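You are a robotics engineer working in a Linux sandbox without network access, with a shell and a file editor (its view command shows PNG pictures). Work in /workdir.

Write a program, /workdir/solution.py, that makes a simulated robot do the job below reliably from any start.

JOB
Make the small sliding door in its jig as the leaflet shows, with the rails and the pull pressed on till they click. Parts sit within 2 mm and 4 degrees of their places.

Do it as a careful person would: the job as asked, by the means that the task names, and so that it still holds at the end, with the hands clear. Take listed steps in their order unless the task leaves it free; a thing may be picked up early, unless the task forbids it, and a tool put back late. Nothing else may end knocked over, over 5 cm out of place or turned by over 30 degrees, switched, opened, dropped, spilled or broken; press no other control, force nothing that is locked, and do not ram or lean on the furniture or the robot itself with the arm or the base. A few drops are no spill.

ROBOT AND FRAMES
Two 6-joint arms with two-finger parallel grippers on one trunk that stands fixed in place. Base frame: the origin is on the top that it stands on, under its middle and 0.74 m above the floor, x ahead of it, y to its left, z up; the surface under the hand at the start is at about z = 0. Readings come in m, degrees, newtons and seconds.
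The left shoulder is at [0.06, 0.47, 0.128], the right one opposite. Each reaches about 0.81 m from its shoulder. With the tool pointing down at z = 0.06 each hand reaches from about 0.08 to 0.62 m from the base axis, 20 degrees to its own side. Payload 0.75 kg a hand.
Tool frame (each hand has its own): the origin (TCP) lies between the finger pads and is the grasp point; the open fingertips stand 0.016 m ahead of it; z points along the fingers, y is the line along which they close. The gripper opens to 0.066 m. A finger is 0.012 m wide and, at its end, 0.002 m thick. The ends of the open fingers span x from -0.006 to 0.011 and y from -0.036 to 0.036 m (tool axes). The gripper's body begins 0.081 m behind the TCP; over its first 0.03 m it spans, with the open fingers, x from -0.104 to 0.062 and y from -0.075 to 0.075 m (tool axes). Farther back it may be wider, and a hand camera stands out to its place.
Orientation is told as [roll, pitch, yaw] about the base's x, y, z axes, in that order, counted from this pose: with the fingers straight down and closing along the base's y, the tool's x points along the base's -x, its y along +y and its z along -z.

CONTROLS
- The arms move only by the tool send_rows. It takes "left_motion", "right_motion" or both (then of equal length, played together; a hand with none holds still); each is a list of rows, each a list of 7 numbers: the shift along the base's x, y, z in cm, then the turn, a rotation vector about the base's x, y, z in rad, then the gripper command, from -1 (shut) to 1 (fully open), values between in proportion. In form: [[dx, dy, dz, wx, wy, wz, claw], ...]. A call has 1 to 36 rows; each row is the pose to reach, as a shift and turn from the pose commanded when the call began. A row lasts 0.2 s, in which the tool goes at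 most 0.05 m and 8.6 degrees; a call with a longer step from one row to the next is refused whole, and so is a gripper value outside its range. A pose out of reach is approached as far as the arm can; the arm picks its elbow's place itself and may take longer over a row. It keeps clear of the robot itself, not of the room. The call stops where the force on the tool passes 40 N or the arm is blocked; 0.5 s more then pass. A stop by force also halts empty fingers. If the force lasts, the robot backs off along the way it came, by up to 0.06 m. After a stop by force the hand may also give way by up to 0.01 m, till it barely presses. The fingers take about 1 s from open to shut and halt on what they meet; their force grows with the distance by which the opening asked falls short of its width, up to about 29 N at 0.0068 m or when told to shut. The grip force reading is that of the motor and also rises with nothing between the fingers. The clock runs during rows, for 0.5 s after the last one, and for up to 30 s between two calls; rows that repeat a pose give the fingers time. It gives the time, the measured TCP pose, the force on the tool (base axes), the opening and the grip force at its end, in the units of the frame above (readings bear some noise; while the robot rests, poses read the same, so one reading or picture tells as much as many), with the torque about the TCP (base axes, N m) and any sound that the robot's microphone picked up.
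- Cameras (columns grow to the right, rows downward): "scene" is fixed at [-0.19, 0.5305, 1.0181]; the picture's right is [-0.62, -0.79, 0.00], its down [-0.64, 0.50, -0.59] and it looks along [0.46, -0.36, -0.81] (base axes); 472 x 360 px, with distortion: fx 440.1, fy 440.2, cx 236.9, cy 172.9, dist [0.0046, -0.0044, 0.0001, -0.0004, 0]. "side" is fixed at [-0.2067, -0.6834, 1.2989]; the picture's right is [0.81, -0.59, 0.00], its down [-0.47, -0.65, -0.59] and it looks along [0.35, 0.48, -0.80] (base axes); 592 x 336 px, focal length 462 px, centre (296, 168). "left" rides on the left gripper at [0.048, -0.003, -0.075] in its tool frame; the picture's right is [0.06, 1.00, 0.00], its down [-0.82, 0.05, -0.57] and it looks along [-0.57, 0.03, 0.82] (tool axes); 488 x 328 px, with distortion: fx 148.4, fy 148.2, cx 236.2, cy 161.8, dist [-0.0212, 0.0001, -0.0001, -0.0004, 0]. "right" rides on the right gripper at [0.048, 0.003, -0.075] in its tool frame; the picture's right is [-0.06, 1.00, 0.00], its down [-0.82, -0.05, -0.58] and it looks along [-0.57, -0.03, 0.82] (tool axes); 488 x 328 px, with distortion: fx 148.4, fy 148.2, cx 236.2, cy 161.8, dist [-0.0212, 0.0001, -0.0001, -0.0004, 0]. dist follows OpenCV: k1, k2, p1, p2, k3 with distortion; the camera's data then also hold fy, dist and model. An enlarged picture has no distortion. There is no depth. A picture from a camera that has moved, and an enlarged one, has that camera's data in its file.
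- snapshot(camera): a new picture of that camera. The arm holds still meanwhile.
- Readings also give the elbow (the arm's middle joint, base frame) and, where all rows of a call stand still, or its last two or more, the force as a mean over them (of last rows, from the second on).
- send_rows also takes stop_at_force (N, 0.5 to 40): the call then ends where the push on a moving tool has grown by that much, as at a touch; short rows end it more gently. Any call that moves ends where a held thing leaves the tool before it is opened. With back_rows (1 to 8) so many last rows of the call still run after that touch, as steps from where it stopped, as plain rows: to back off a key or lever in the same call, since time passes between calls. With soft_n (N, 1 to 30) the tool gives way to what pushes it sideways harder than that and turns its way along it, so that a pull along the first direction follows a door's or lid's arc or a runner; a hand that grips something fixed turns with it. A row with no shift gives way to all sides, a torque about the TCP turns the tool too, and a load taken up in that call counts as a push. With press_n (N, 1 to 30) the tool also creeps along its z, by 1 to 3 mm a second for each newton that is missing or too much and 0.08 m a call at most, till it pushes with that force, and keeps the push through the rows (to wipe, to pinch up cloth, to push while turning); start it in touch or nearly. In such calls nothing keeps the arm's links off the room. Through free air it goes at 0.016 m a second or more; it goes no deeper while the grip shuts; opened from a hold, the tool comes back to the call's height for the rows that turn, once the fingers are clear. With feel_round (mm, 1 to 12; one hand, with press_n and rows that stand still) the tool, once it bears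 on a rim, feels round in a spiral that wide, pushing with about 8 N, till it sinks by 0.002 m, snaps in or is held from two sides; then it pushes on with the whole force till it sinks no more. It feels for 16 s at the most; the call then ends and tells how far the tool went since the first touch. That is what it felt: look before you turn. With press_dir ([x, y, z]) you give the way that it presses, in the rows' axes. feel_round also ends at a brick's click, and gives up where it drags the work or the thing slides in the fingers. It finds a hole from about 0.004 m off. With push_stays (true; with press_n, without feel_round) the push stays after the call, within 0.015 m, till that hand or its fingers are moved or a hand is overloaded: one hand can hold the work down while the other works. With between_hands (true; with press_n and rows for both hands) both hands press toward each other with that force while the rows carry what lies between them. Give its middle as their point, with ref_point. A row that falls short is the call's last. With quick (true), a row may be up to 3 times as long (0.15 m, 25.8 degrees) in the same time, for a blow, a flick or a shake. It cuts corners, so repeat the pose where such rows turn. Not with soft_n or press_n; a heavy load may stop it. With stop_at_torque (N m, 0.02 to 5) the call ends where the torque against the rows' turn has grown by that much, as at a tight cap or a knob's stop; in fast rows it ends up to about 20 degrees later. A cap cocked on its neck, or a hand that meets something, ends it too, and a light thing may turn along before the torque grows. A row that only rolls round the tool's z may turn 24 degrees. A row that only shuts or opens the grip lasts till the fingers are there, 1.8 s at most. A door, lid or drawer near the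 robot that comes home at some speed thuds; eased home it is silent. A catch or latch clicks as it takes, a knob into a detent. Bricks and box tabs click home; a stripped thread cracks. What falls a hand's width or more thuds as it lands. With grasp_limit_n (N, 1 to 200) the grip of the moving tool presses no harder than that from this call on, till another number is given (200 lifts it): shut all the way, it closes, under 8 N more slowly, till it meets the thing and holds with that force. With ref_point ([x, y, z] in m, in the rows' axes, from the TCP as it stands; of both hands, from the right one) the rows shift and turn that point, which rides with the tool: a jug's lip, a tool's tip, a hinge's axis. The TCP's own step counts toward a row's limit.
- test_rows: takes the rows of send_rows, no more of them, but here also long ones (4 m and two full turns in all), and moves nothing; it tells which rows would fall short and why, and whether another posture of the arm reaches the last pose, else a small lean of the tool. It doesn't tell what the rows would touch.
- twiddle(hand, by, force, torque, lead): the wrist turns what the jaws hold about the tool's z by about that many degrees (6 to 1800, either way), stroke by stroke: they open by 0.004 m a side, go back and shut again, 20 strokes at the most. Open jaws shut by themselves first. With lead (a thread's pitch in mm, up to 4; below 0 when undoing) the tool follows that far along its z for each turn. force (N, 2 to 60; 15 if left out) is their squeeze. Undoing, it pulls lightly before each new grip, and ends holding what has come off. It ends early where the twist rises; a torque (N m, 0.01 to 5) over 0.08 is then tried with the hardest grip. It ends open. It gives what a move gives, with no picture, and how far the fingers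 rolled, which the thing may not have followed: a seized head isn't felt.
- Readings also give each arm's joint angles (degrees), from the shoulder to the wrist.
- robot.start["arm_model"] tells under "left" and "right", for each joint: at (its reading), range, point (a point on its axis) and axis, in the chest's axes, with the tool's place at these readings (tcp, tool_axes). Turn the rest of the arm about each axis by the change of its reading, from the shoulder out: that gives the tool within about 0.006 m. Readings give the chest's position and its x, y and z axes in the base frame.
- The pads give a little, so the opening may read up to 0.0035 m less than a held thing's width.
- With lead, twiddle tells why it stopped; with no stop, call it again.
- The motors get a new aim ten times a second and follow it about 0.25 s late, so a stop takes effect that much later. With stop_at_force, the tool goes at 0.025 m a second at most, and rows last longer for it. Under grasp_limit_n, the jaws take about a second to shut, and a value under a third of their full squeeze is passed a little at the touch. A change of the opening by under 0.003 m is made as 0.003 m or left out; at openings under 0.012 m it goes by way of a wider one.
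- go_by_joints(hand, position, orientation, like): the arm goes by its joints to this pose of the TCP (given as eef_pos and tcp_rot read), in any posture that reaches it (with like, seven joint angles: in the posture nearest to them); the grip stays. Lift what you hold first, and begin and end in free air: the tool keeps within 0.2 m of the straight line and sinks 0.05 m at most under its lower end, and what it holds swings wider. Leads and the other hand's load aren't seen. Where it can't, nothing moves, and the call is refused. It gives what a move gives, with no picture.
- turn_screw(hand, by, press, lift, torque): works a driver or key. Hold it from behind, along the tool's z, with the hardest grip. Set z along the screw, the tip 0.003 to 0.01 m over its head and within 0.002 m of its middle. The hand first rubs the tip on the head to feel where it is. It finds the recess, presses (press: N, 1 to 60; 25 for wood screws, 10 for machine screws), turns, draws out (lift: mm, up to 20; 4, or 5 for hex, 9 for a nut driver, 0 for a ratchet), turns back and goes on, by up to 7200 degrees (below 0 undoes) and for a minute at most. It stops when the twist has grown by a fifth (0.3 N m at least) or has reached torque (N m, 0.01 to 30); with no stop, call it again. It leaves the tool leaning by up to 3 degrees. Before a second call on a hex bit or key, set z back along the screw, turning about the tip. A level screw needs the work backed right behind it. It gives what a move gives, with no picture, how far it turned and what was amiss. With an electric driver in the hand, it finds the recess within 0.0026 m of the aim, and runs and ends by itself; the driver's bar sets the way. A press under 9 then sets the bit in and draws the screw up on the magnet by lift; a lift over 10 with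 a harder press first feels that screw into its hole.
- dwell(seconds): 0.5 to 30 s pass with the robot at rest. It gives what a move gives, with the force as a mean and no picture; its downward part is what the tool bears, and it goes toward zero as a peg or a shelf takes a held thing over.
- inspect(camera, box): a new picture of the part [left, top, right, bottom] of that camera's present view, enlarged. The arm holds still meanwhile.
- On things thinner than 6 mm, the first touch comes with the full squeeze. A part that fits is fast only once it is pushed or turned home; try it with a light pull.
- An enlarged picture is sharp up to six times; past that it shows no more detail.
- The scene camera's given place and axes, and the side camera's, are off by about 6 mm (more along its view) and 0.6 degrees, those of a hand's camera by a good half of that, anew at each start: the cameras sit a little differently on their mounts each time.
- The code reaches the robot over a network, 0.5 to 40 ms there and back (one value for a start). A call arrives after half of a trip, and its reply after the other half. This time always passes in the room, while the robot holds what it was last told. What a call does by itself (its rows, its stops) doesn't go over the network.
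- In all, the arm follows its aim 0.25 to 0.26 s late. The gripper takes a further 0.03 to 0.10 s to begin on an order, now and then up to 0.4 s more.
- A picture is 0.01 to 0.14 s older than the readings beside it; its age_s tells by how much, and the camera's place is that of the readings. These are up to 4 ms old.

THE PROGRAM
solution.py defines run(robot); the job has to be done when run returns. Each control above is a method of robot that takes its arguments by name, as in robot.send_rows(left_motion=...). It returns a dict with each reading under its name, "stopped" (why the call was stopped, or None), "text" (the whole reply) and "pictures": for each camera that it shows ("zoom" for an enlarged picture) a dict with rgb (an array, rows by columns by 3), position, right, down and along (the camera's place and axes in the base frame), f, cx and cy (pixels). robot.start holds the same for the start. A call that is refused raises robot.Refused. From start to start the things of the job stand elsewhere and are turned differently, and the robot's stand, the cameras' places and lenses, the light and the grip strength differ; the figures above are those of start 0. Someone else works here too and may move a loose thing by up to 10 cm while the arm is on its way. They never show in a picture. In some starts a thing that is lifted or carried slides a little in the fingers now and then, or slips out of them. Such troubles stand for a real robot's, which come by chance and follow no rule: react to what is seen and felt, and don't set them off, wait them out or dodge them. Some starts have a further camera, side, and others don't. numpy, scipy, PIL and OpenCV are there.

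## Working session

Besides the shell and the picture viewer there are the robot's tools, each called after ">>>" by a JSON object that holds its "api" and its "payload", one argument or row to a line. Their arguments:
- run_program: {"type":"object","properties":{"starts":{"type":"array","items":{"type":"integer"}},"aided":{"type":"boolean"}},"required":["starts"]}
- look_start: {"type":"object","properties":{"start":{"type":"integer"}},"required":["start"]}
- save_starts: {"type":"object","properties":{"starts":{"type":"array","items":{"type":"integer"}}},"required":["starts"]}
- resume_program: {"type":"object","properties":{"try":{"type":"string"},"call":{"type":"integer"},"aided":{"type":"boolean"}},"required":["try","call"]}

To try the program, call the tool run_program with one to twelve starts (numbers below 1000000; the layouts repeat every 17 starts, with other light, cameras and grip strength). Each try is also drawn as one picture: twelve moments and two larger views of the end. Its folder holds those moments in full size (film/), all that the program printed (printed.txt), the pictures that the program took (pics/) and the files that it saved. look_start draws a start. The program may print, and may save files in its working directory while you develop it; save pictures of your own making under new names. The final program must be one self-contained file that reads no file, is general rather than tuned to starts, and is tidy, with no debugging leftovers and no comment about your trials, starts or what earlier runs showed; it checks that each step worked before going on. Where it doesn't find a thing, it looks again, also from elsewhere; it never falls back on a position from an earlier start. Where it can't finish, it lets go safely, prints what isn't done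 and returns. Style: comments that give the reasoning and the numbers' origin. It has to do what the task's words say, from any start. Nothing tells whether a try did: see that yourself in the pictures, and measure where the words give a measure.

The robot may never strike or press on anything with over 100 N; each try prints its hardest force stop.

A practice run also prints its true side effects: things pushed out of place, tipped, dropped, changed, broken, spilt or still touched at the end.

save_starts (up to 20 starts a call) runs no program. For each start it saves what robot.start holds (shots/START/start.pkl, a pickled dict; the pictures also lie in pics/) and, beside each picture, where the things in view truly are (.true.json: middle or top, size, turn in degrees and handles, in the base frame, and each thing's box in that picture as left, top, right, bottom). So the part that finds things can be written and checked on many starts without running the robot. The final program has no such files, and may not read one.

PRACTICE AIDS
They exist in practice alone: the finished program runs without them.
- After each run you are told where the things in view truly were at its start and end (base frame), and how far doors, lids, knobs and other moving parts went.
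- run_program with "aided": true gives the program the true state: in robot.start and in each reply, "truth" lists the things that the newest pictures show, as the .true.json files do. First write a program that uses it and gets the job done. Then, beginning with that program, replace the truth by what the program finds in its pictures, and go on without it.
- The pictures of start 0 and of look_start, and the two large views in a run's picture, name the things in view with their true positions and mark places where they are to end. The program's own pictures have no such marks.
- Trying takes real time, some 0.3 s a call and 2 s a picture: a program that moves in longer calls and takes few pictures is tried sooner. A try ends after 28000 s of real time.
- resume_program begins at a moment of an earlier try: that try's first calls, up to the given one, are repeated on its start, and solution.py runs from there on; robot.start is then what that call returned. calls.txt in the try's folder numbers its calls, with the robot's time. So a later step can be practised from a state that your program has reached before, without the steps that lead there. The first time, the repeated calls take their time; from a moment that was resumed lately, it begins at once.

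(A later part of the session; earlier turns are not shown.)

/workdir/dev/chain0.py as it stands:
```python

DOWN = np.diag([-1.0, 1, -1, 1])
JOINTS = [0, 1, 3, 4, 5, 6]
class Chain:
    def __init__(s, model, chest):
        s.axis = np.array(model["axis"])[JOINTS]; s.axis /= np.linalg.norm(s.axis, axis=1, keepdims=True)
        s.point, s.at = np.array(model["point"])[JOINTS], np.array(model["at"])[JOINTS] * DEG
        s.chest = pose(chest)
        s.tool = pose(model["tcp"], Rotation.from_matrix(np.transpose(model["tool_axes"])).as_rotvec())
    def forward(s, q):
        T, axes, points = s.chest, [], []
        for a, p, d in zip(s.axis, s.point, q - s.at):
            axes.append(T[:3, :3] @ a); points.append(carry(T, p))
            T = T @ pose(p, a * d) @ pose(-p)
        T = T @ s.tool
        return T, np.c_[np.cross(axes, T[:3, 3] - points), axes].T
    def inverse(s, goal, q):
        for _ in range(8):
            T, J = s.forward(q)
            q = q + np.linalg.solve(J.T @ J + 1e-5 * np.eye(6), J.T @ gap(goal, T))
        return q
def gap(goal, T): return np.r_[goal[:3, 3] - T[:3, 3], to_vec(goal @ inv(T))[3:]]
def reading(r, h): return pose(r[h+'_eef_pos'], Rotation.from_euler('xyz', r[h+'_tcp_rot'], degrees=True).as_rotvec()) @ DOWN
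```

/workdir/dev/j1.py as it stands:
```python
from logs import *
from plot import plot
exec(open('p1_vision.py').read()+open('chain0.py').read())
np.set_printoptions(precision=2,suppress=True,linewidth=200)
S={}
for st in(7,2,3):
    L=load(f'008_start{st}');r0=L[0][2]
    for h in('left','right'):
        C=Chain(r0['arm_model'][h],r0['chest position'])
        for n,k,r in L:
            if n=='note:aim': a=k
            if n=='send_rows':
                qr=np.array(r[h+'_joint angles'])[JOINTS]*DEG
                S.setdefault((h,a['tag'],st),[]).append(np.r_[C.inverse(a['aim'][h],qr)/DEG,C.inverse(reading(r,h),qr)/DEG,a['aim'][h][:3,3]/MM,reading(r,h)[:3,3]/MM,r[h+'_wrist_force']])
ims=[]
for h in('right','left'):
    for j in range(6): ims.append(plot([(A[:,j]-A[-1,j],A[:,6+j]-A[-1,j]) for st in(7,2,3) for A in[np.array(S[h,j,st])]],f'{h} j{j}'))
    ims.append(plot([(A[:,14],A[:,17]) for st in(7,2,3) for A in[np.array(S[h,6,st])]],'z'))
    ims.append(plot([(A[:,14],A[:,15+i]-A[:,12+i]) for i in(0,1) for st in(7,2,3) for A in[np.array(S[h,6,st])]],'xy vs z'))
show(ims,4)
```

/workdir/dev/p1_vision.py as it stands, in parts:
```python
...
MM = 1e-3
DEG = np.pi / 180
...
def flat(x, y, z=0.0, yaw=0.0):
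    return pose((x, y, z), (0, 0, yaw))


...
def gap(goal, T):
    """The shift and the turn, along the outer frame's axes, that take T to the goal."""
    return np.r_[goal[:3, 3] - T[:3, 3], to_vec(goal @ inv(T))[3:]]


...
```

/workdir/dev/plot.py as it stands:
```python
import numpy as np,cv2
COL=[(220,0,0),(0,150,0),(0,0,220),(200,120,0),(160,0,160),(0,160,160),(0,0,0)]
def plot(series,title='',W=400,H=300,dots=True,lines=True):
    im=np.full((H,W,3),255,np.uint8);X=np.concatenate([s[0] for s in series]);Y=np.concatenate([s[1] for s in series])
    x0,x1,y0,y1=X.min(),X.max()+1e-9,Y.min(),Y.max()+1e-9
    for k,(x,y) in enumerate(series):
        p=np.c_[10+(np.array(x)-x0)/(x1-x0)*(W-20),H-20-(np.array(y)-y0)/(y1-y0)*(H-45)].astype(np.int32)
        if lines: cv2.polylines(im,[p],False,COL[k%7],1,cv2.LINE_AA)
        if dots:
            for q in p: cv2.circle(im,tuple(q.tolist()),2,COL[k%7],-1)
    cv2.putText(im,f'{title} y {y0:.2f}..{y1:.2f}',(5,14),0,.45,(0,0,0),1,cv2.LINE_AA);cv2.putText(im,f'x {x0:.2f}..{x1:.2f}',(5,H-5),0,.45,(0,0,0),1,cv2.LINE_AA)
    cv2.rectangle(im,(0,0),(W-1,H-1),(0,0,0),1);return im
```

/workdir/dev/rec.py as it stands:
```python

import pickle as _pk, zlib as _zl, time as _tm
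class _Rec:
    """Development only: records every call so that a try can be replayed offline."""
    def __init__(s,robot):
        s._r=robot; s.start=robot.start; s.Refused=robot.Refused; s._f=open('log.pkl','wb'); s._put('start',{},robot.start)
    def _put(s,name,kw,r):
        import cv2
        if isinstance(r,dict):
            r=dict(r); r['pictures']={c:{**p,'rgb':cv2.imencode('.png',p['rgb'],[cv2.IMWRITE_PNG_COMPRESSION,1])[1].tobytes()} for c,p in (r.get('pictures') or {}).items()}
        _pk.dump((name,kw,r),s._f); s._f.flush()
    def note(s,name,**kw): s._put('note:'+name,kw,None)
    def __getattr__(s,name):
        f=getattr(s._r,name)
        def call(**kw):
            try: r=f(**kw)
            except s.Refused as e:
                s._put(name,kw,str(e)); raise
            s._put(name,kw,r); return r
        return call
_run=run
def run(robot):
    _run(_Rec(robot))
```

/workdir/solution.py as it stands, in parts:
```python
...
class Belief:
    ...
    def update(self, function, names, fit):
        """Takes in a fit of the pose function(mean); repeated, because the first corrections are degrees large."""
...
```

View /tmp/m0.png

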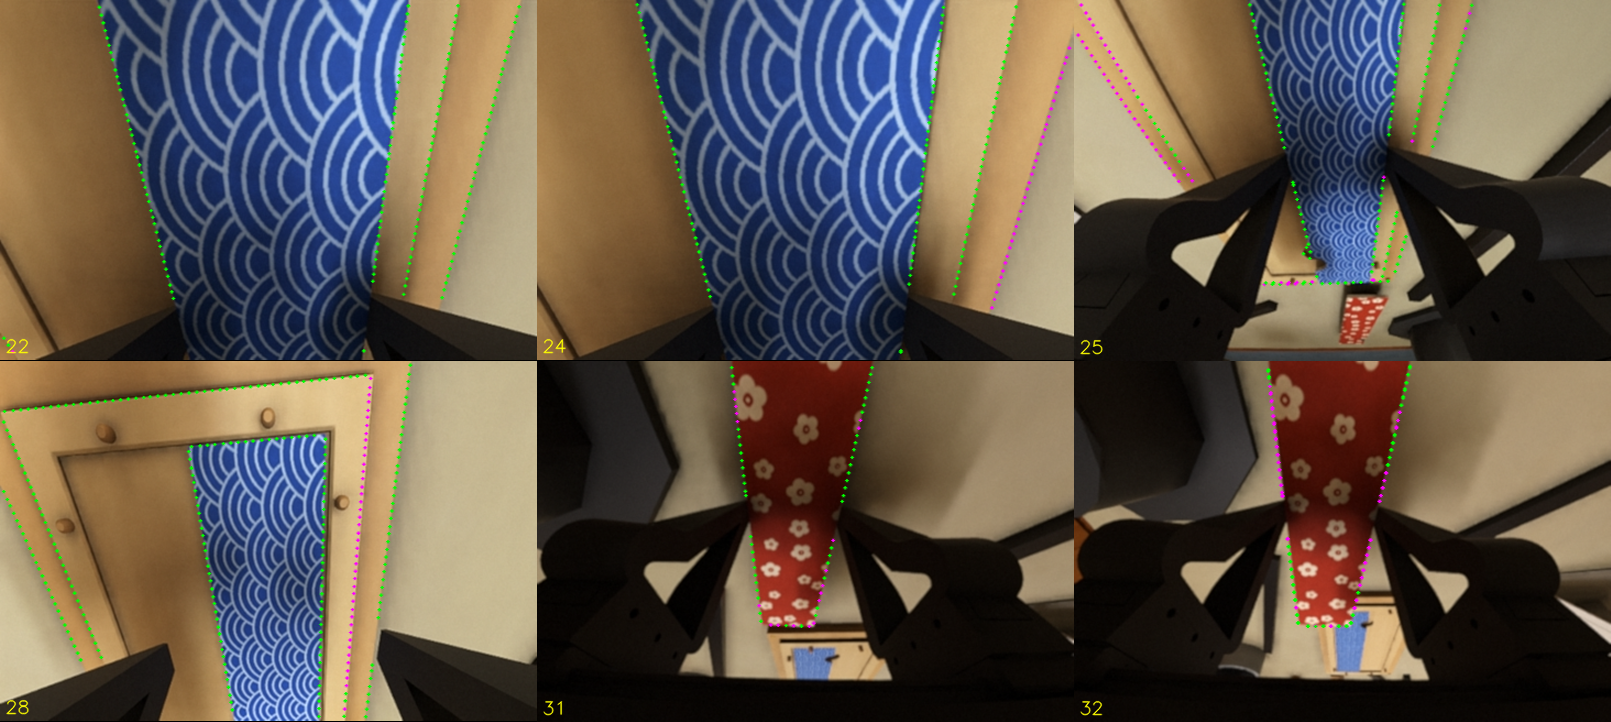

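```bash
cd /workdir/dev; export OMP_NUM_THREADS=1; cat > j2.py <<'EOF'
exec(open('j1.py').read().split('ims=[]')[0])
for h in('right','left'):
  for j in range(5):
    for st in((7,2) if h=='right' else (3,)):
        A=np.array(S[h,j,st])[:-1];d=A[11,12:15]-A[0,12:15];d/=np.linalg.norm(d)
        a=np.diff(A[:,12:15]@d);r=np.diff(A[:,15:18]@d)
        print(h[0],j,f'step{a[0]:.2f}',' '.join(f'{x*10:.0f}'+('|' if i in(10,34) else '') for i,x in enumerate(r)))
EOF
python j2.py
```

```text
r 0 step0.54 1 -2 0 0 0 11 13 10 0 1 0| 0 1 -0 0 0 -0 0 -1 -2 0 -13 -3 -0 -3 -6 -8 -18 -5 -0 -13 -0 -0 -1 -13| 0 0 -1 0 1 1 0 10 0 11 1 9 11 0 12 0 0 10 0 12 0 0 10 1
r 0 step0.54 0 8 6 0 2 1 17 -1 14 2 16| 1 -1 -2 -4 0 -9 -1 -9 -1 -12 0 -11 0 -8 -2 -0 -12 -2 -12 -1 -7 0 -11 0| -1 0 0 0 0 0 0 3 2 15 1 12 0 1 12 0 10 13 4 0 8 2 1 4
r 1 step0.91 1 24 1 0 4 9 -0 1 -0 21 13| 11 0 -10 -0 -0 -1 -2 2 -1 -2 -2 -6 -1 -2 3 -2 -24 -2 -2 -2 -3 -4 -19 -2| -1 -2 -2 -2 12 2 -1 -2 -1 2 1 0 4 0 3 1 1 10 1 -0 4 12 28 1
r 1 step0.91 -0 1 8 9 -1 1 0 4 24 1 17| 1 0 -0 -1 1 0 -1 -1 -11 2 -1 -1 -2 -1 -0 -2 -2 -3 -1 -5 -5 -10 -14 -3| -2 -4 0 4 -1 -4 -1 -3 -1 1 0 -1 1 4 1 3 1 1 12 6 10 11 2 2
r 2 step1.02 -2 24 6 1 32 7 4 -1 1 0 17| -4 -3 -16 -4 0 -23 -1 -13 -0 -1 -4 -10 -2 -3 -17 -6 -38 -17 -24 -9 -3 -2 -33 -5| -6 9 27 -1 1 9 0 6 11 1 21 12 1 26 10 6 1 30 12 -1 11 7 2 16
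r 2 step1.02 0 -0 13 6 1 20 0 2 12 2 34| 1 -4 -18 -5 -2 -6 -35 -1 -26 -1 -6 -5 -14 -6 -2 -40 -0 -15 -0 -2 -26 -9 -7 -8| -1 6 3 12 2 8 16 10 11 22 3 1 30 0 1 5 10 0 18 1 29 12 23 7
r 3 step0.86 19 0 15 0 18 0 16 1 17 0 13| 1 -5 -0 -10 -10 -16 -0 -11 -10 -1 -10 -9 -11 -10 -2 -11 -12 -8 -0 -11 -9 -11 -10 0| -1 0 8 8 0 18 0 17 0 17 0 11 15 4 0 21 0 14 16 -1 16 0 17 0
r 3 step0.86 15 -0 11 12 1 16 1 16 0 13 15| 2 -16 -0 -15 0 -13 0 -11 -15 -0 -15 -12 -1 -15 -1 -14 -14 -0 -15 0 -12 -14 0 -13| -0 15 1 0 16 15 0 16 1 15 0 15 3 16 0 13 1 16 16 2 13 0 15 0
r 4 step0.70 0 5 17 0 7 7 23 1 0 16 0| 0 -9 0 -9 -13 -8 0 -5 -0 0 -19 -1 -28 -1 -6 -1 -1 -5 -16 0 2 -19 0 -11| -1 4 0 1 7 29 0 4 1 -0 26 3 0 9 1 4 7 15 9 6 2 11 10 0
r 4 step0.70 11 4 24 1 1 0 0 27 -0 0 0| -1 1 -12 -2 -6 -1 0 -12 -10 0 -22 -5 -13 -0 -10 -10 -0 -6 0 -9 -5 -5 -1 -24| 1 0 22 1 7 14 9 0 6 5 6 5 1 11 15 9 11 9 1 7 -1 1 4 22
l 0 step0.35 -1 0 0 0 1 -0 1 0 0 14 1| 0 -1 0 0 0 0 -1 -9 0 -10 0 -1 0 -8 -1 0 -12 0 -8 -1 0 0 -8 0| 0 0 0 0 0 5 0 0 8 1 0 4 0 2 3 4 4 3 0 4 0 16 3 5
l 1 step0.58 -1 8 0 1 1 19 6 -0 1 1 13| 0 3 0 1 0 0 -0 2 -1 -1 -1 -1 -15 -1 -2 -3 -1 -12 -7 -2 -1 -15 -2 -1| -2 -1 -1 -0 -1 0 0 -1 1 0 1 0 1 1 20 1 1 1 10 1 18 2 0 1
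l 2 step1.13 0 10 4 17 6 16 15 2 13 25 2| 3 6 -2 -6 -10 -3 -25 -3 -11 -11 -2 -23 -15 -12 -18 -15 -18 -7 -13 -12 -16 -2 -7 -22| -4 -1 11 1 7 8 14 11 1 24 20 13 0 1 17 13 4 26 19 6 1 14 16 6
l 3 step0.77 6 1 8 9 13 8 9 18 1 5 1| 0 0 -5 0 -7 -7 -4 -13 -3 -21 -1 -7 -4 -12 0 -23 -1 -10 -9 -6 -6 -21 -5 -0| 0 3 1 4 13 18 7 1 19 1 0 20 1 3 18 3 18 2 5 17 1 3 17 1
l 4 step0.70 1 2 25 1 0 7 13 8 1 6 8| 1 1 -0 -0 -14 -1 -17 0 -12 -0 -12 -2 -16 0 -1 -15 -1 -14 0 -18 -0 -1 -20 0| -0 -0 7 1 8 7 8 9 9 2 6 8 9 0 6 8 10 2 5 9 16 0 5 8
```

```bash
cd /workdir/dev; cat > exp.py <<'EOF'
def run(robot):
    r=robot.start;H=('left','right')
    C={h:Chain(r['arm_model'][h],r['chest position']) for h in H}
    aim={h:reading(r,h) for h in H}
    def go(G,n,tag,via=None):
        rows={h+'_motion':[[*map(float,gap(G[h],aim[h])*[100,100,100,1,1,1]*(i+1)/n),1.] for i in range(n)] for h in H}
        if via:
            for h in H: rows[h+'_motion'].insert(0,[*map(float,gap(via[h],aim[h])*[100,100,100,1,1,1]),1.])
        aim.update(G);robot.note('aim',aim=dict(aim),tag=tag);return robot.send_rows(**rows)
    r=go({'left':flat(.36,.33,.09,-1.5)@DOWN,'right':flat(.28,0.0,.08,1.5)@DOWN},20,-1)
    q0={h:C[h].inverse(aim[h],np.array(r[h+'_joint angles'])[JOINTS]*DEG) for h in H}
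    up={h:np.eye(6)[1]*3*MM/C[h].forward(q0[h])[1][2,1] for h in H}
    for j,step in enumerate((.06,.1,.075,.125,.1)):
        for k in list(range(1,13))+list(range(11,-13,-1))+list(range(-11,13))+[0]:
            q={h:q0[h]+np.eye(6)[j]*k*step*DEG for h in H}
            go({h:C[h].forward(q[h])[0] for h in H},1,j,{h:C[h].forward(q[h]+up[h])[0] for h in H})
EOF
cat old/p1_vision.py chain0.py exp.py rec.py > ../solution.py
```

```text
(no output)
```

>>> {"api": "run_program", "payload": {
  "starts": [7,2,3],
  "aided": true
}}

```text
start 7: the program ran to its end; ended at 294 s after 306 calls; force stops 0; side effects: none; picture: runs/011_start7/film.png
truly, at the start (base frame, m): red blossom strip middle [0.235, 0.401, 0.018], turned -95.0 degrees; blue wave strip middle [0.222, -0.251, 0.018], turned -92.0 degrees; long black rail middle [0.107, 0.168, 0.006], turned 74.0 degrees; short black rail middle [0.339, -0.147, 0.006], turned -151.0 degrees; long black rail middle [0.499, 0.413, 0.006], turned -146.0 degrees; short black rail middle [0.429, -0.189, 0.006], turned 9.0 degrees; brass pull middle [0.096, -0.171, 0.007], turned 68.0 degrees
truly, at the end (base frame, m): red blossom strip middle [0.235, 0.401, 0.018], turned -95.0 degrees; blue wave strip middle [0.222, -0.251, 0.018], turned -92.0 degrees; long black rail middle [0.107, 0.168, 0.006], turned 74.0 degrees; short black rail middle [0.339, -0.147, 0.006], turned -151.0 degrees; long black rail middle [0.499, 0.413, 0.006], turned -146.0 degrees; short black rail middle [0.429, -0.189, 0.006], turned 9.0 degrees; brass pull middle [0.096, -0.171, 0.007], turned 68.0 degrees; sliding door core middle [0.281, 0.07, 0.015], turned -90.0 degrees; door leaflet middle [0.604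, 0.065, 0.133], turned -85.0 degrees

start 2: the program ran to its end; ended at 289 s after 306 calls; force stops 0; side effects: none; picture: runs/011_start2/film.png
truly, at the start (base frame, m): red blossom strip middle [0.259, 0.303, 0.018], turned -101.0 degrees; blue wave strip middle [0.255, -0.351, 0.018], turned -101.0 degrees; long black rail middle [0.453, 0.151, 0.006], turned 88.0 degrees; short black rail middle [0.443, -0.205, 0.006], turned -88.0 degrees; long black rail middle [0.348, 0.321, 0.006], turned -87.0 degrees; short black rail middle [0.092, -0.316, 0.006], turned -124.0 degrees; brass pull middle [0.509, -0.358, 0.007], turned 72.0 degrees; sliding door core middle [0.281, -0.03, 0.015], turned -90.0 degrees; strip rest middle [0.259, 0.303, 0.008], turned -102.0 degrees; door leaflet middle [0.609, 0.09, 0.133], turned -91.0 degrees; strip rest middle [0.255, -0.351, 0.008], turned -100.0 degrees
truly, at the end (base frame, m): red blossom strip middle [0.259, 0.303, 0.018], turned -101.0 degrees; blue wave strip middle [0.255, -0.351, 0.018], turned -101.0 degrees; long black rail middle [0.453, 0.151, 0.006], turned 88.0 degrees; short black rail middle [0.443, -0.205, 0.006], turned -88.0 degrees; long black rail middle [0.348, 0.321, 0.006], turned -87.0 degrees; short black rail middle [0.092, -0.316, 0.006], turned -124.0 degrees; brass pull middle [0.509, -0.358, 0.007], turned 72.0 degrees; sliding door core middle [0.281, -0.03, 0.015], turned -90.0 degrees; strip rest middle [0.259, 0.303, 0.008], turned -102.0 degrees; door leaflet middle [0.609, 0.09, 0.133], turned -91.0 degrees; strip rest middle [0.255, -0.351, 0.008], turned -100.0 degrees

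start 3: the program ran to its end; ended at 288 s after 306 calls; force stops 0; side effects: none; picture: runs/011_start3/film.png
truly, at the start (base frame, m): red blossom strip middle [0.098, 0.188, 0.018], turned -108.0 degrees; blue wave strip middle [0.228, -0.374, 0.018], turned -74.0 degrees; long black rail middle [0.442, 0.304, 0.006], turned 93.0 degrees; short black rail middle [0.431, -0.005, 0.006], turned 21.0 degrees; long black rail middle [0.288, 0.341, 0.006], turned 115.0 degrees; short black rail middle [0.389, -0.361, 0.006], turned -166.0 degrees; brass pull middle [0.362, -0.484, 0.007], turned 69.0 degrees; sliding door core middle [0.281, -0.03, 0.015], turned -90.0 degrees; door leaflet middle [0.59, 0.013, 0.133], turned -91.0 degrees; strip rest middle [0.228, -0.374, 0.008], turned -72.0 degrees
truly, at the end (base frame, m): red blossom strip middle [0.098, 0.188, 0.018], turned -108.0 degrees; blue wave strip middle [0.228, -0.374, 0.018], turned -74.0 degrees; long black rail middle [0.442, 0.304, 0.006], turned 93.0 degrees; short black rail middle [0.431, -0.005, 0.006], turned 21.0 degrees; long black rail middle [0.288, 0.341, 0.006], turned 115.0 degrees; short black rail middle [0.389, -0.361, 0.006], turned -166.0 degrees; brass pull middle [0.362, -0.484, 0.007], turned 69.0 degrees; sliding door core middle [0.281, -0.03, 0.015], turned -90.0 degrees; strip rest middle [0.098, 0.188, 0.008], turned -109.0 degrees; door leaflet middle [0.59, 0.013, 0.133], turned -91.0 degrees; strip rest middle [0.228, -0.374, 0.008], turned -72.0 degrees
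```

```bash
cd /workdir/dev; export OMP_NUM_THREADS=1; sed -i 's/008_start/011_start/' j1.py; python j2.py
```

```text
r 0 step0.54 -0 1 -1 0 9 8 10 15 1 -0 1| 0 0 0 0 0 0 -1 -3 -18 -2 0 -3 -17 0 0 -5 -16 -4 -7 -2 -4 -1 0 -17| -1 0 3 -0 -1 -0 -1 9 1 15 -0 13 11 7 1 1 1 12 0 9 1 -0 10 0
r 0 step0.54 5 -1 3 6 4 9 6 0 4 5 20| 0 0 0 -1 -8 -0 -0 -14 -4 -6 -4 -16 0 -0 -2 -5 -13 -1 -11 -0 -9 -0 -13 -1| 0 2 -0 0 4 2 5 3 4 1 7 15 3 5 8 5 3 8 12 -2 8 6 4 6
r 1 step0.91 -0 12 1 -0 -0 11 0 11 10 2 17| 3 4 -4 -0 -0 0 9 5 -0 -3 -10 -4 -4 -0 -3 -3 -24 -15 0 -2 -2 -3 -46 -3| -6 -10 -2 14 1 2 6 -1 1 -1 0 1 1 7 2 9 3 23 21 2 1 1 37 2
r 1 step0.91 -8 -8 -0 1 7 15 4 4 5 1 49| 1 0 0 6 -5 -10 5 0 -2 -2 -2 -11 -0 -1 -3 -5 -3 -4 -14 -34 -6 -6 -29 -2| -0 -3 2 2 -1 -0 -1 0 -2 1 -0 9 1 16 1 6 3 9 4 31 3 20 9 1
r 2 step0.51 3 0 -1 4 26 9 1 0 1 -5 -1| -3 -17 -4 -2 -3 -8 -9 -10 -3 -1 1 -2 -1 -1 -14 -15 -7 -13 -0 -6 0 -5 -6 -8| 1 0 2 12 0 -1 8 7 4 -1 -2 5 -2 9 9 15 8 11 3 2 -1 -2 3 -4
r 2 step0.51 -2 -4 7 1 5 9 5 -3 4 5 9| 6 1 -10 -17 -17 -1 3 -1 -6 -15 1 -1 -5 -3 -4 -13 -15 -6 1 3 -5 5 -15 -21| 8 -8 1 33 0 -0 10 9 -6 -2 2 8 1 5 -8 4 1 1 15 0 1 19 4 0
r 3 step0.43 -0 0 -1 16 -0 1 0 18 -0 0 1| 0 0 -0 -0 -10 0 -4 -10 0 -0 -15 -1 1 -13 0 0 -1 -8 -1 -11 -0 -0 -8 -0| -0 0 -0 1 0 15 0 0 14 0 0 -1 20 -2 2 0 18 0 0 0 15 -1 0 14
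r 3 step0.43 0 -1 10 2 -0 8 0 8 1 6 4| 0 -1 -1 -0 -15 -0 -0 0 -16 -0 -0 -12 0 0 -1 -15 -1 -2 -13 0 0 -1 -17 -0| 0 -0 1 10 -1 3 9 0 10 5 1 11 1 0 11 -0 0 14 0 -1 1 10 -1 10
r 4 step0.35 -0 8 8 17 -0 11 4 -1 0 9 1| -9 -5 0 -7 -7 2 2 2 -9 -5 4 -7 -12 -8 9 0 -11 -11 1 2 0 2 -18 -4| 4 14 -3 3 12 0 0 10 -3 -1 4 13 -4 0 2 9 -4 -0 12 0 -0 1 7 -0
r 4 step0.35 0 1 1 8 5 12 0 11 0 -1 2| -9 3 2 -5 1 -1 -5 -1 -7 -8 -7 -8 -1 1 -10 1 1 -6 0 1 -16 3 6 -1| -8 0 0 8 1 1 1 8 4 4 6 -1 -2 1 8 6 11 -1 0 10 -5 1 0 3
l 0 step0.35 1 -0 3 2 3 4 3 4 0 0 4| 2 0 3 -2 -2 -11 -4 3 -9 0 -3 -5 -4 -0 -1 -2 -8 -3 -1 -1 -3 0 -2 -2| 0 0 0 0 0 0 12 1 4 -0 0 4 4 0 3 4 -0 12 3 0 0 0 5 11
l 1 step0.58 -0 1 1 2 0 2 10 7 1 0 5| 1 1 1 -1 0 0 -1 -2 -1 -1 -1 -1 -11 -1 -11 -6 -2 -3 -4 -14 -10 -3 -2 -5| -1 -1 0 -1 1 0 0 -0 1 3 2 5 14 18 6 2 1 1 1 4 7 9 12 6
l 2 step0.56 1 0 3 2 8 7 3 7 7 -2 13| 1 2 -10 -0 -2 -1 -2 -3 -5 -4 -4 -2 -2 -10 -11 -21 -5 -9 -4 -11 -2 -3 -1 -3| -6 3 -1 0 0 -1 6 4 4 1 6 6 1 6 1 18 5 16 9 -4 5 3 3 5
l 3 step0.39 0 3 7 11 2 0 4 5 4 1 6| 0 0 -4 -6 -0 -0 -6 -6 -1 -0 -5 -4 -0 -4 -6 -9 0 -16 0 -0 -2 -6 -6 0| 0 -2 0 2 1 7 3 4 3 4 10 0 0 10 8 4 7 13 1 -1 6 9 2 3
l 4 step0.35 3 6 8 3 1 -1 6 10 11 -4 -1| 0 -3 -4 0 -14 2 -2 1 -8 0 0 -6 -8 -5 3 0 -5 -6 -2 -2 -7 -3 1 -4| 1 1 2 9 1 2 5 5 3 -2 8 2 8 0 1 -1 2 7 7 2 -1 11 2 -1
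```

```bash
cd /workdir/dev; ls; wc -l p*.py rec2.py; cat build.sh; cat p1_vision.py
```

```text
arm0.py
arm1.py
base.py
build.sh
chain0.py
door0.py
door1.py
exp.py
f1.py
f2.py
fine.py
fing.py
fing2.py
fing3.py
geo0.py
j1.py
j2.py
lay.py
logs.py
old
p1_vision.py
p2_shapes.py
p3_belief.py
p4_arm.py
p5_job.py
plot.py
rec.py
rec2.py
stiff.py
v.py
v1.py
v2.py
zchk.py
  262 p1_vision.py
  193 p2_shapes.py
  154 p3_belief.py
  160 p4_arm.py
  303 p5_job.py
   12 plot.py
   41 rec2.py
 1125 total
#!/bin/bash
cd /workdir/dev
if [ "$1" = final ]; then cat p[1-9]_*.py | grep -v '#DEV' > ../solution.py; else cat p[1-9]_*.py $1 rec2.py > ../solution.py; fi
python -m py_compile ../solution.py && wc -l ../solution.py
import cv2
import numpy as np
from scipy.spatial.transform import Rotation

MM = 1e-3
DEG = np.pi / 180
GAMMA = 2.2


# ---------------------------------------------------------------- poses (4 x 4 matrices)

def pose(place=(0, 0, 0), turn=(0, 0, 0)):
    """The pose with this place and this rotation vector."""
    T = np.eye(4)
    T[:3, :3] = cv2.Rodrigues(np.array(turn, float))[0]
    T[:3, 3] = place
    return T


def flat(x, y, z=0.0, yaw=0.0):
    return pose((x, y, z), (0, 0, yaw))


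def inv(T):
    out = np.eye(4)
    out[:3, :3] = T[:3, :3].T
    out[:3, 3] = -out[:3, :3] @ T[:3, 3]
    return out


def from_vec(d):
    return pose(d[:3], d[3:])


def to_vec(T):
    return np.r_[T[:3, 3], Rotation.from_matrix(T[:3, :3]).as_rotvec()]


def carry(T, points):
    return np.asarray(points, float) @ T[:3, :3].T + T[:3, 3]


def gap(goal, T):
    """The shift and the turn, along the outer frame's axes, that take T to the goal."""
    return np.r_[goal[:3, 3] - T[:3, 3], to_vec(goal @ inv(T))[3:]]


def shifted(T, shift, turn=(0, 0, 0)):
    """T shifted, and turned about its own origin, along the outer frame's axes."""
    out = pose(turn=turn) @ T
    out[:3, 3] = T[:3, 3] + shift
    return out


def raised(T, height):
    return shifted(T, (0, 0, height))


def yaw_of(T):
    return np.arctan2(T[1, 0], T[0, 0])


def wrap(angle, period=2 * np.pi):
    return (angle + period / 2) % period - period / 2


def adjoint(T):
    """Re-expresses a small motion given in frame T in the frame that T is given in."""
    R, (x, y, z) = T[:3, :3], T[:3, 3]
    out = np.kron(np.eye(2), R)
    out[:3, 3:] = np.array([[0, -z, y], [z, 0, -x], [-y, x, 0]]) @ R
    return out


def spread(mm, degrees):
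    """Covariance of a pose; each argument is one deviation or three."""
    return np.diag(np.r_[np.ones(3) * mm * MM, np.ones(3) * degrees * DEG] ** 2)


# ---------------------------------------------------------------- pictures and edges

class Picture:
    def __init__(self, data):
        self.rgb = np.asarray(data["rgb"], np.float32)
        self.size = np.array(self.rgb.shape[1::-1])
        self.f = np.array([data["f"], data.get("fy", data["f"])])
        self.centre = np.array([data["cx"], data["cy"]]) - 0.5  # counted from the first pixel's middle
        self.dist = np.array(data.get("dist", np.zeros(5)), float)
        self.given = np.eye(4)
        self.given[:3, :3] = Rotation.from_matrix(np.c_[data["right"], data["down"], data["along"]]).as_matrix()
        self.given[:3, 3] = data["position"]
        self.blind = np.zeros(self.rgb.shape[:2], np.uint8)

    def project(self, points):
        """Pixels of points given in the camera's frame."""
        xy = points[..., :2] / np.maximum(points[..., 2:], 1e-3)
        k1, k2, p1, p2, _ = self.dist
        x, y = np.clip(xy[..., 0], -3, 3), np.clip(xy[..., 1], -3, 3)
        r2 = np.minimum(x * x + y * y, 9.0)  # the lens formula folds back far outside the picture
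        skew = np.stack([2 * p1 * x * y + p2 * (r2 + 2 * x * x), p1 * (r2 + 2 * y * y) + 2 * p2 * x * y], -1)
        return (xy * (1 + k1 * r2 + k2 * r2 * r2)[..., None] + skew) * self.f + self.centre

    def shows(self, points, margin=3):
        uv = self.project(points)
        inside = (points[..., 2] > 0.01) & np.all((uv >= margin) & (uv <= self.size - 1 - margin), -1)
        col, row = np.moveaxis(np.clip(np.rint(uv), 0, self.size - 1).astype(int), -1, 0)
        return inside & (self.blind[row, col] == 0)

    def colours(self, uv):
        uv = np.asarray(uv, np.float32)
        rows = uv.reshape(len(uv), -1, 2)
        got = cv2.remap(self.rgb, rows, None, cv2.INTER_CUBIC, borderMode=cv2.BORDER_REPLICATE)
        return got.reshape(*uv.shape[:-1], 3)


class Edge:
    """A line on a body across which a mix of (red, green, blue, greatest, least) rises toward `side`."""

    def __init__(self, name, points, side, mix, contrast):
        self.name, self.points, self.mix, self.contrast = name, np.asarray(points, float), mix, contrast
        self.side = np.broadcast_to(np.asarray(side, float), self.points.shape)

    def moved(self, T, name):
        return Edge(name, carry(T, self.points), self.side @ T[:3, :3].T, self.mix, self.contrast)


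def line(a, b):
    return np.linspace(a, b, max(8, int(np.linalg.norm(np.subtract(b, a)) / (0.5 * MM))))


def hidden(points, eye, boxes):
    """Which points one of the boxes (pose, half sizes) hides from the eye."""
    out = np.zeros(len(points), bool)
    for T, half in boxes:
        start = carry(inv(T), points)
        way = carry(inv(T), eye) - start + 1e-12
        a, b = (-np.array(half) - start) / way, (np.array(half) - start) / way
        enter, leave = np.minimum(a, b).max(1), np.maximum(a, b).min(1)
        out |= (enter < leave) & (leave > 0) & (enter < 1)
    return out


class Probes:
    """Short search lines across a body's edges, about every 7 pixels, for the body at pose T in the camera."""

    def __init__(self, picture, T, edges, boxes):
        self.picture, self.T = picture, T
        eye, rows = inv(T)[:3, 3], []
        for number, edge in enumerate(edges):
            seen = carry(T, edge.points)
            uv = picture.project(seen)
            run = np.r_[0, np.cumsum(np.linalg.norm(np.diff(uv, axis=0), axis=1))]
            ok = picture.shows(seen) & (run > 3) & (run < run[-1] - 3)
            ok[ok] = ~hidden(edge.points[ok], eye, [box for name, box in boxes.items() if name != edge.name])
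            index = np.flatnonzero(ok)
            if len(index):
                index = index[np.unique((run[index] - run[index[0]]) // 7, return_index=True)[1]]
                rows += [(number, edge.points[i], edge.side[i], uv[i + 1] - uv[i - 1]) for i in index]
        self.count = len(rows)
        if not rows:
            return
        self.edge, self.points, side, along = (np.array(column) for column in zip(*rows))
        self.names = np.array([edges[i].name for i in self.edge])
        self.mix = np.array([edges[i].mix for i in self.edge])
        self.contrast = np.array([edges[i].contrast for i in self.edge])
        self.uv = picture.project(carry(T, self.points))
        self.along = along / np.linalg.norm(along, axis=1, keepdims=True)
        self.normal = self.along @ np.array([[0.0, 1], [-1, 0]])
        toward = picture.project(carry(T, self.points + 1e-4 * side)) - self.uv
        self.normal *= np.where(np.sum(toward * self.normal, 1) < 0, -1, 1)[:, None]
        self.slope = np.stack([self.offsets(T @ from_vec(1e-5 * d)) * 1e5 for d in np.eye(6)], 1)

    def offsets(self, T):
        return np.sum((self.picture.project(carry(T, self.points)) - self.uv) * self.normal, 1)

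    def steps(self, reach, most=3):
        """Offsets (pixels; nan for none) of the strongest fitting colour steps within reach of each probe."""
        reach = np.broadcast_to(reach, self.count)
        across = np.arange(-np.ceil(reach.max()) - 2, np.ceil(reach.max()) + 2.1, 0.5)
        uv = self.uv[:, None] + across[:, None] * self.normal[:, None]
        rgb = np.mean([self.picture.colours(uv + s * self.along[:, None]) for s in (-2, -1, 0, 1, 2)], 0)
        light = rgb.max(2)
        rgb = np.dstack([rgb, light, rgb.min(2)])
        value = np.einsum("pak,pk->pa", rgb, self.mix)
        strength = ((value[:, 4:] - value[:, :-4]) / (np.maximum(light[:, 4:], light[:, :-4]) + 25))[:, 1:-1]
        # The lens blurs light, not pixel values, so a step is placed on the values with the gamma taken out.
        linear = np.einsum("pak,pk->pa", np.maximum(rgb, 0) ** GAMMA, self.mix)
        rise = linear[:, 4:] - linear[:, :-4]
        left, mid, right = rise[:, :-2], rise[:, 1:-1], rise[:, 2:]
        place = across[3:-3] + 0.25 * (right - left) / np.maximum(2 * mid - left - right, 1e-6)
        col, row = np.moveaxis(np.clip(np.rint(uv[:, 3:-3]), 0, self.picture.size - 1).astype(int), -1, 0)
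        peak = (mid >= left) & (mid > right) & (strength > self.contrast[:, None])
        strength = np.where(peak & (np.abs(place) <= reach[:, None]) & (self.picture.blind[row, col] == 0), strength, 0)
        best = np.argsort(-strength, 1)[:, :most]
        strength, place = np.take_along_axis(strength, best, 1), np.take_along_axis(place, best, 1)
        return np.where(strength > 0, place, np.nan), strength


def consensus(probes, mean, cov, noise):
    """The small motion that lays most probes on colour steps: a beam search, one Kalman update per probe."""
    deviation = np.sqrt(np.einsum("pi,ij,pj->p", probes.slope, cov, probes.slope))
    places, strengths = probes.steps(np.clip(3 * deviation + np.abs(probes.slope @ mean) + 2, 3, 45), 4)
    order = np.random.default_rng(0).permutation(probes.count)
    rank = np.array([np.sum(probes.edge[order[:k]] == probes.edge[i]) for k, i in enumerate(order)])
    means, covs, scores = mean[None], cov[None], np.zeros(1)
    for i in order[np.argsort(rank, kind="stable")][:70]:  # the edges take turns, so short ones count too
        found = ~np.isnan(places[i])
        if not found.any():
            continue
        gain = covs @ probes.slope[i]
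        variance = gain @ probes.slope[i] + noise ** 2
        miss = places[i, found] - (means @ probes.slope[i])[:, None]
        odds = 3.5 + 0.7 * np.log(strengths[i, found] / probes.contrast[i]).clip(0, 1.5)
        odds = odds - 0.5 * (miss ** 2 / variance[:, None] + np.log(variance)[:, None])
        table = scores[:, None] + np.c_[np.zeros(len(scores)), odds]
        parent, choice = np.unravel_index(np.argsort(-table, axis=None)[:150], table.shape)
        share = ((choice > 0) / variance[parent])[:, None] * gain[parent]
        means = means[parent] + share * miss[parent, choice - 1][:, None]
        covs = covs[parent] - share[:, :, None] * gain[parent][:, None]
        scores = table[parent, choice]
    return means[0]


class Fit:
    """A body's pose T in the camera's frame, from its edges and an expected pose with covariance cov.

    model(eye) gives the edges and the hiding boxes for an eye point, all in the body's frame. The picture's own
    evidence is kept as weighted equations `slope @ motion = miss` about T.
    """

    def __init__(self, picture, model, expected, cov):
        self.T, self.cov, self.picture = expected, cov, picture
        self.hits, self.share, self.found = 0, 0.0, {}
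        for noise in (1.5, 1.0, 0.7, None, None):
            probes = Probes(picture, self.T, *model(inv(self.T)[:3, 3]))
            if probes.count < 6:
                return
            mean = to_vec(inv(self.T) @ expected)
            motion = consensus(probes, mean, cov, noise) if noise else self.polish(probes, mean, cov)
            self.T = self.T @ from_vec(motion)

    def polish(self, probes, mean, cov):
        places = probes.steps(2.0, 1)[0][:, 0]
        seen, places = ~np.isnan(places), np.nan_to_num(places)
        # Blur and shade shift a whole edge at once, so an edge counts as 4 readings at most,
        # each good to 0.25 pixel and 0.1 mm.
        scale = probes.picture.f[0] / carry(self.T, probes.points)[:, 2]
        trust = np.minimum(1, 4 / np.maximum(np.bincount(probes.edge, seen), 1))[probes.edge]
        trust = trust / (0.25 ** 2 + (0.1 * MM * scale) ** 2)
        prior, motion = np.linalg.inv(cov), np.zeros(6)
        for width in (1.0, 0.7, 0.5, 0.5):
            weight = seen * trust / (1 + ((places - probes.slope @ motion) / width) ** 4)
            self.cov = np.linalg.inv(prior + (probes.slope.T * weight) @ probes.slope)
            motion = self.cov @ (prior @ mean + probes.slope.T @ (weight * places))
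        miss = places - probes.slope @ motion
        self.slope, self.miss = probes.slope * np.sqrt(weight)[:, None], miss * np.sqrt(weight)
        hit = seen & (np.abs(miss) < 1.0)
        self.hits, self.share = int(hit.sum()), float(hit.mean())
        self.found = {name: (int(hit[probes.names == name].sum()), int(np.sum(probes.names == name)))
                      for name in set(probes.names)}
        self.probes, self.places, self.hit = probes, places, hit
        return motion
```

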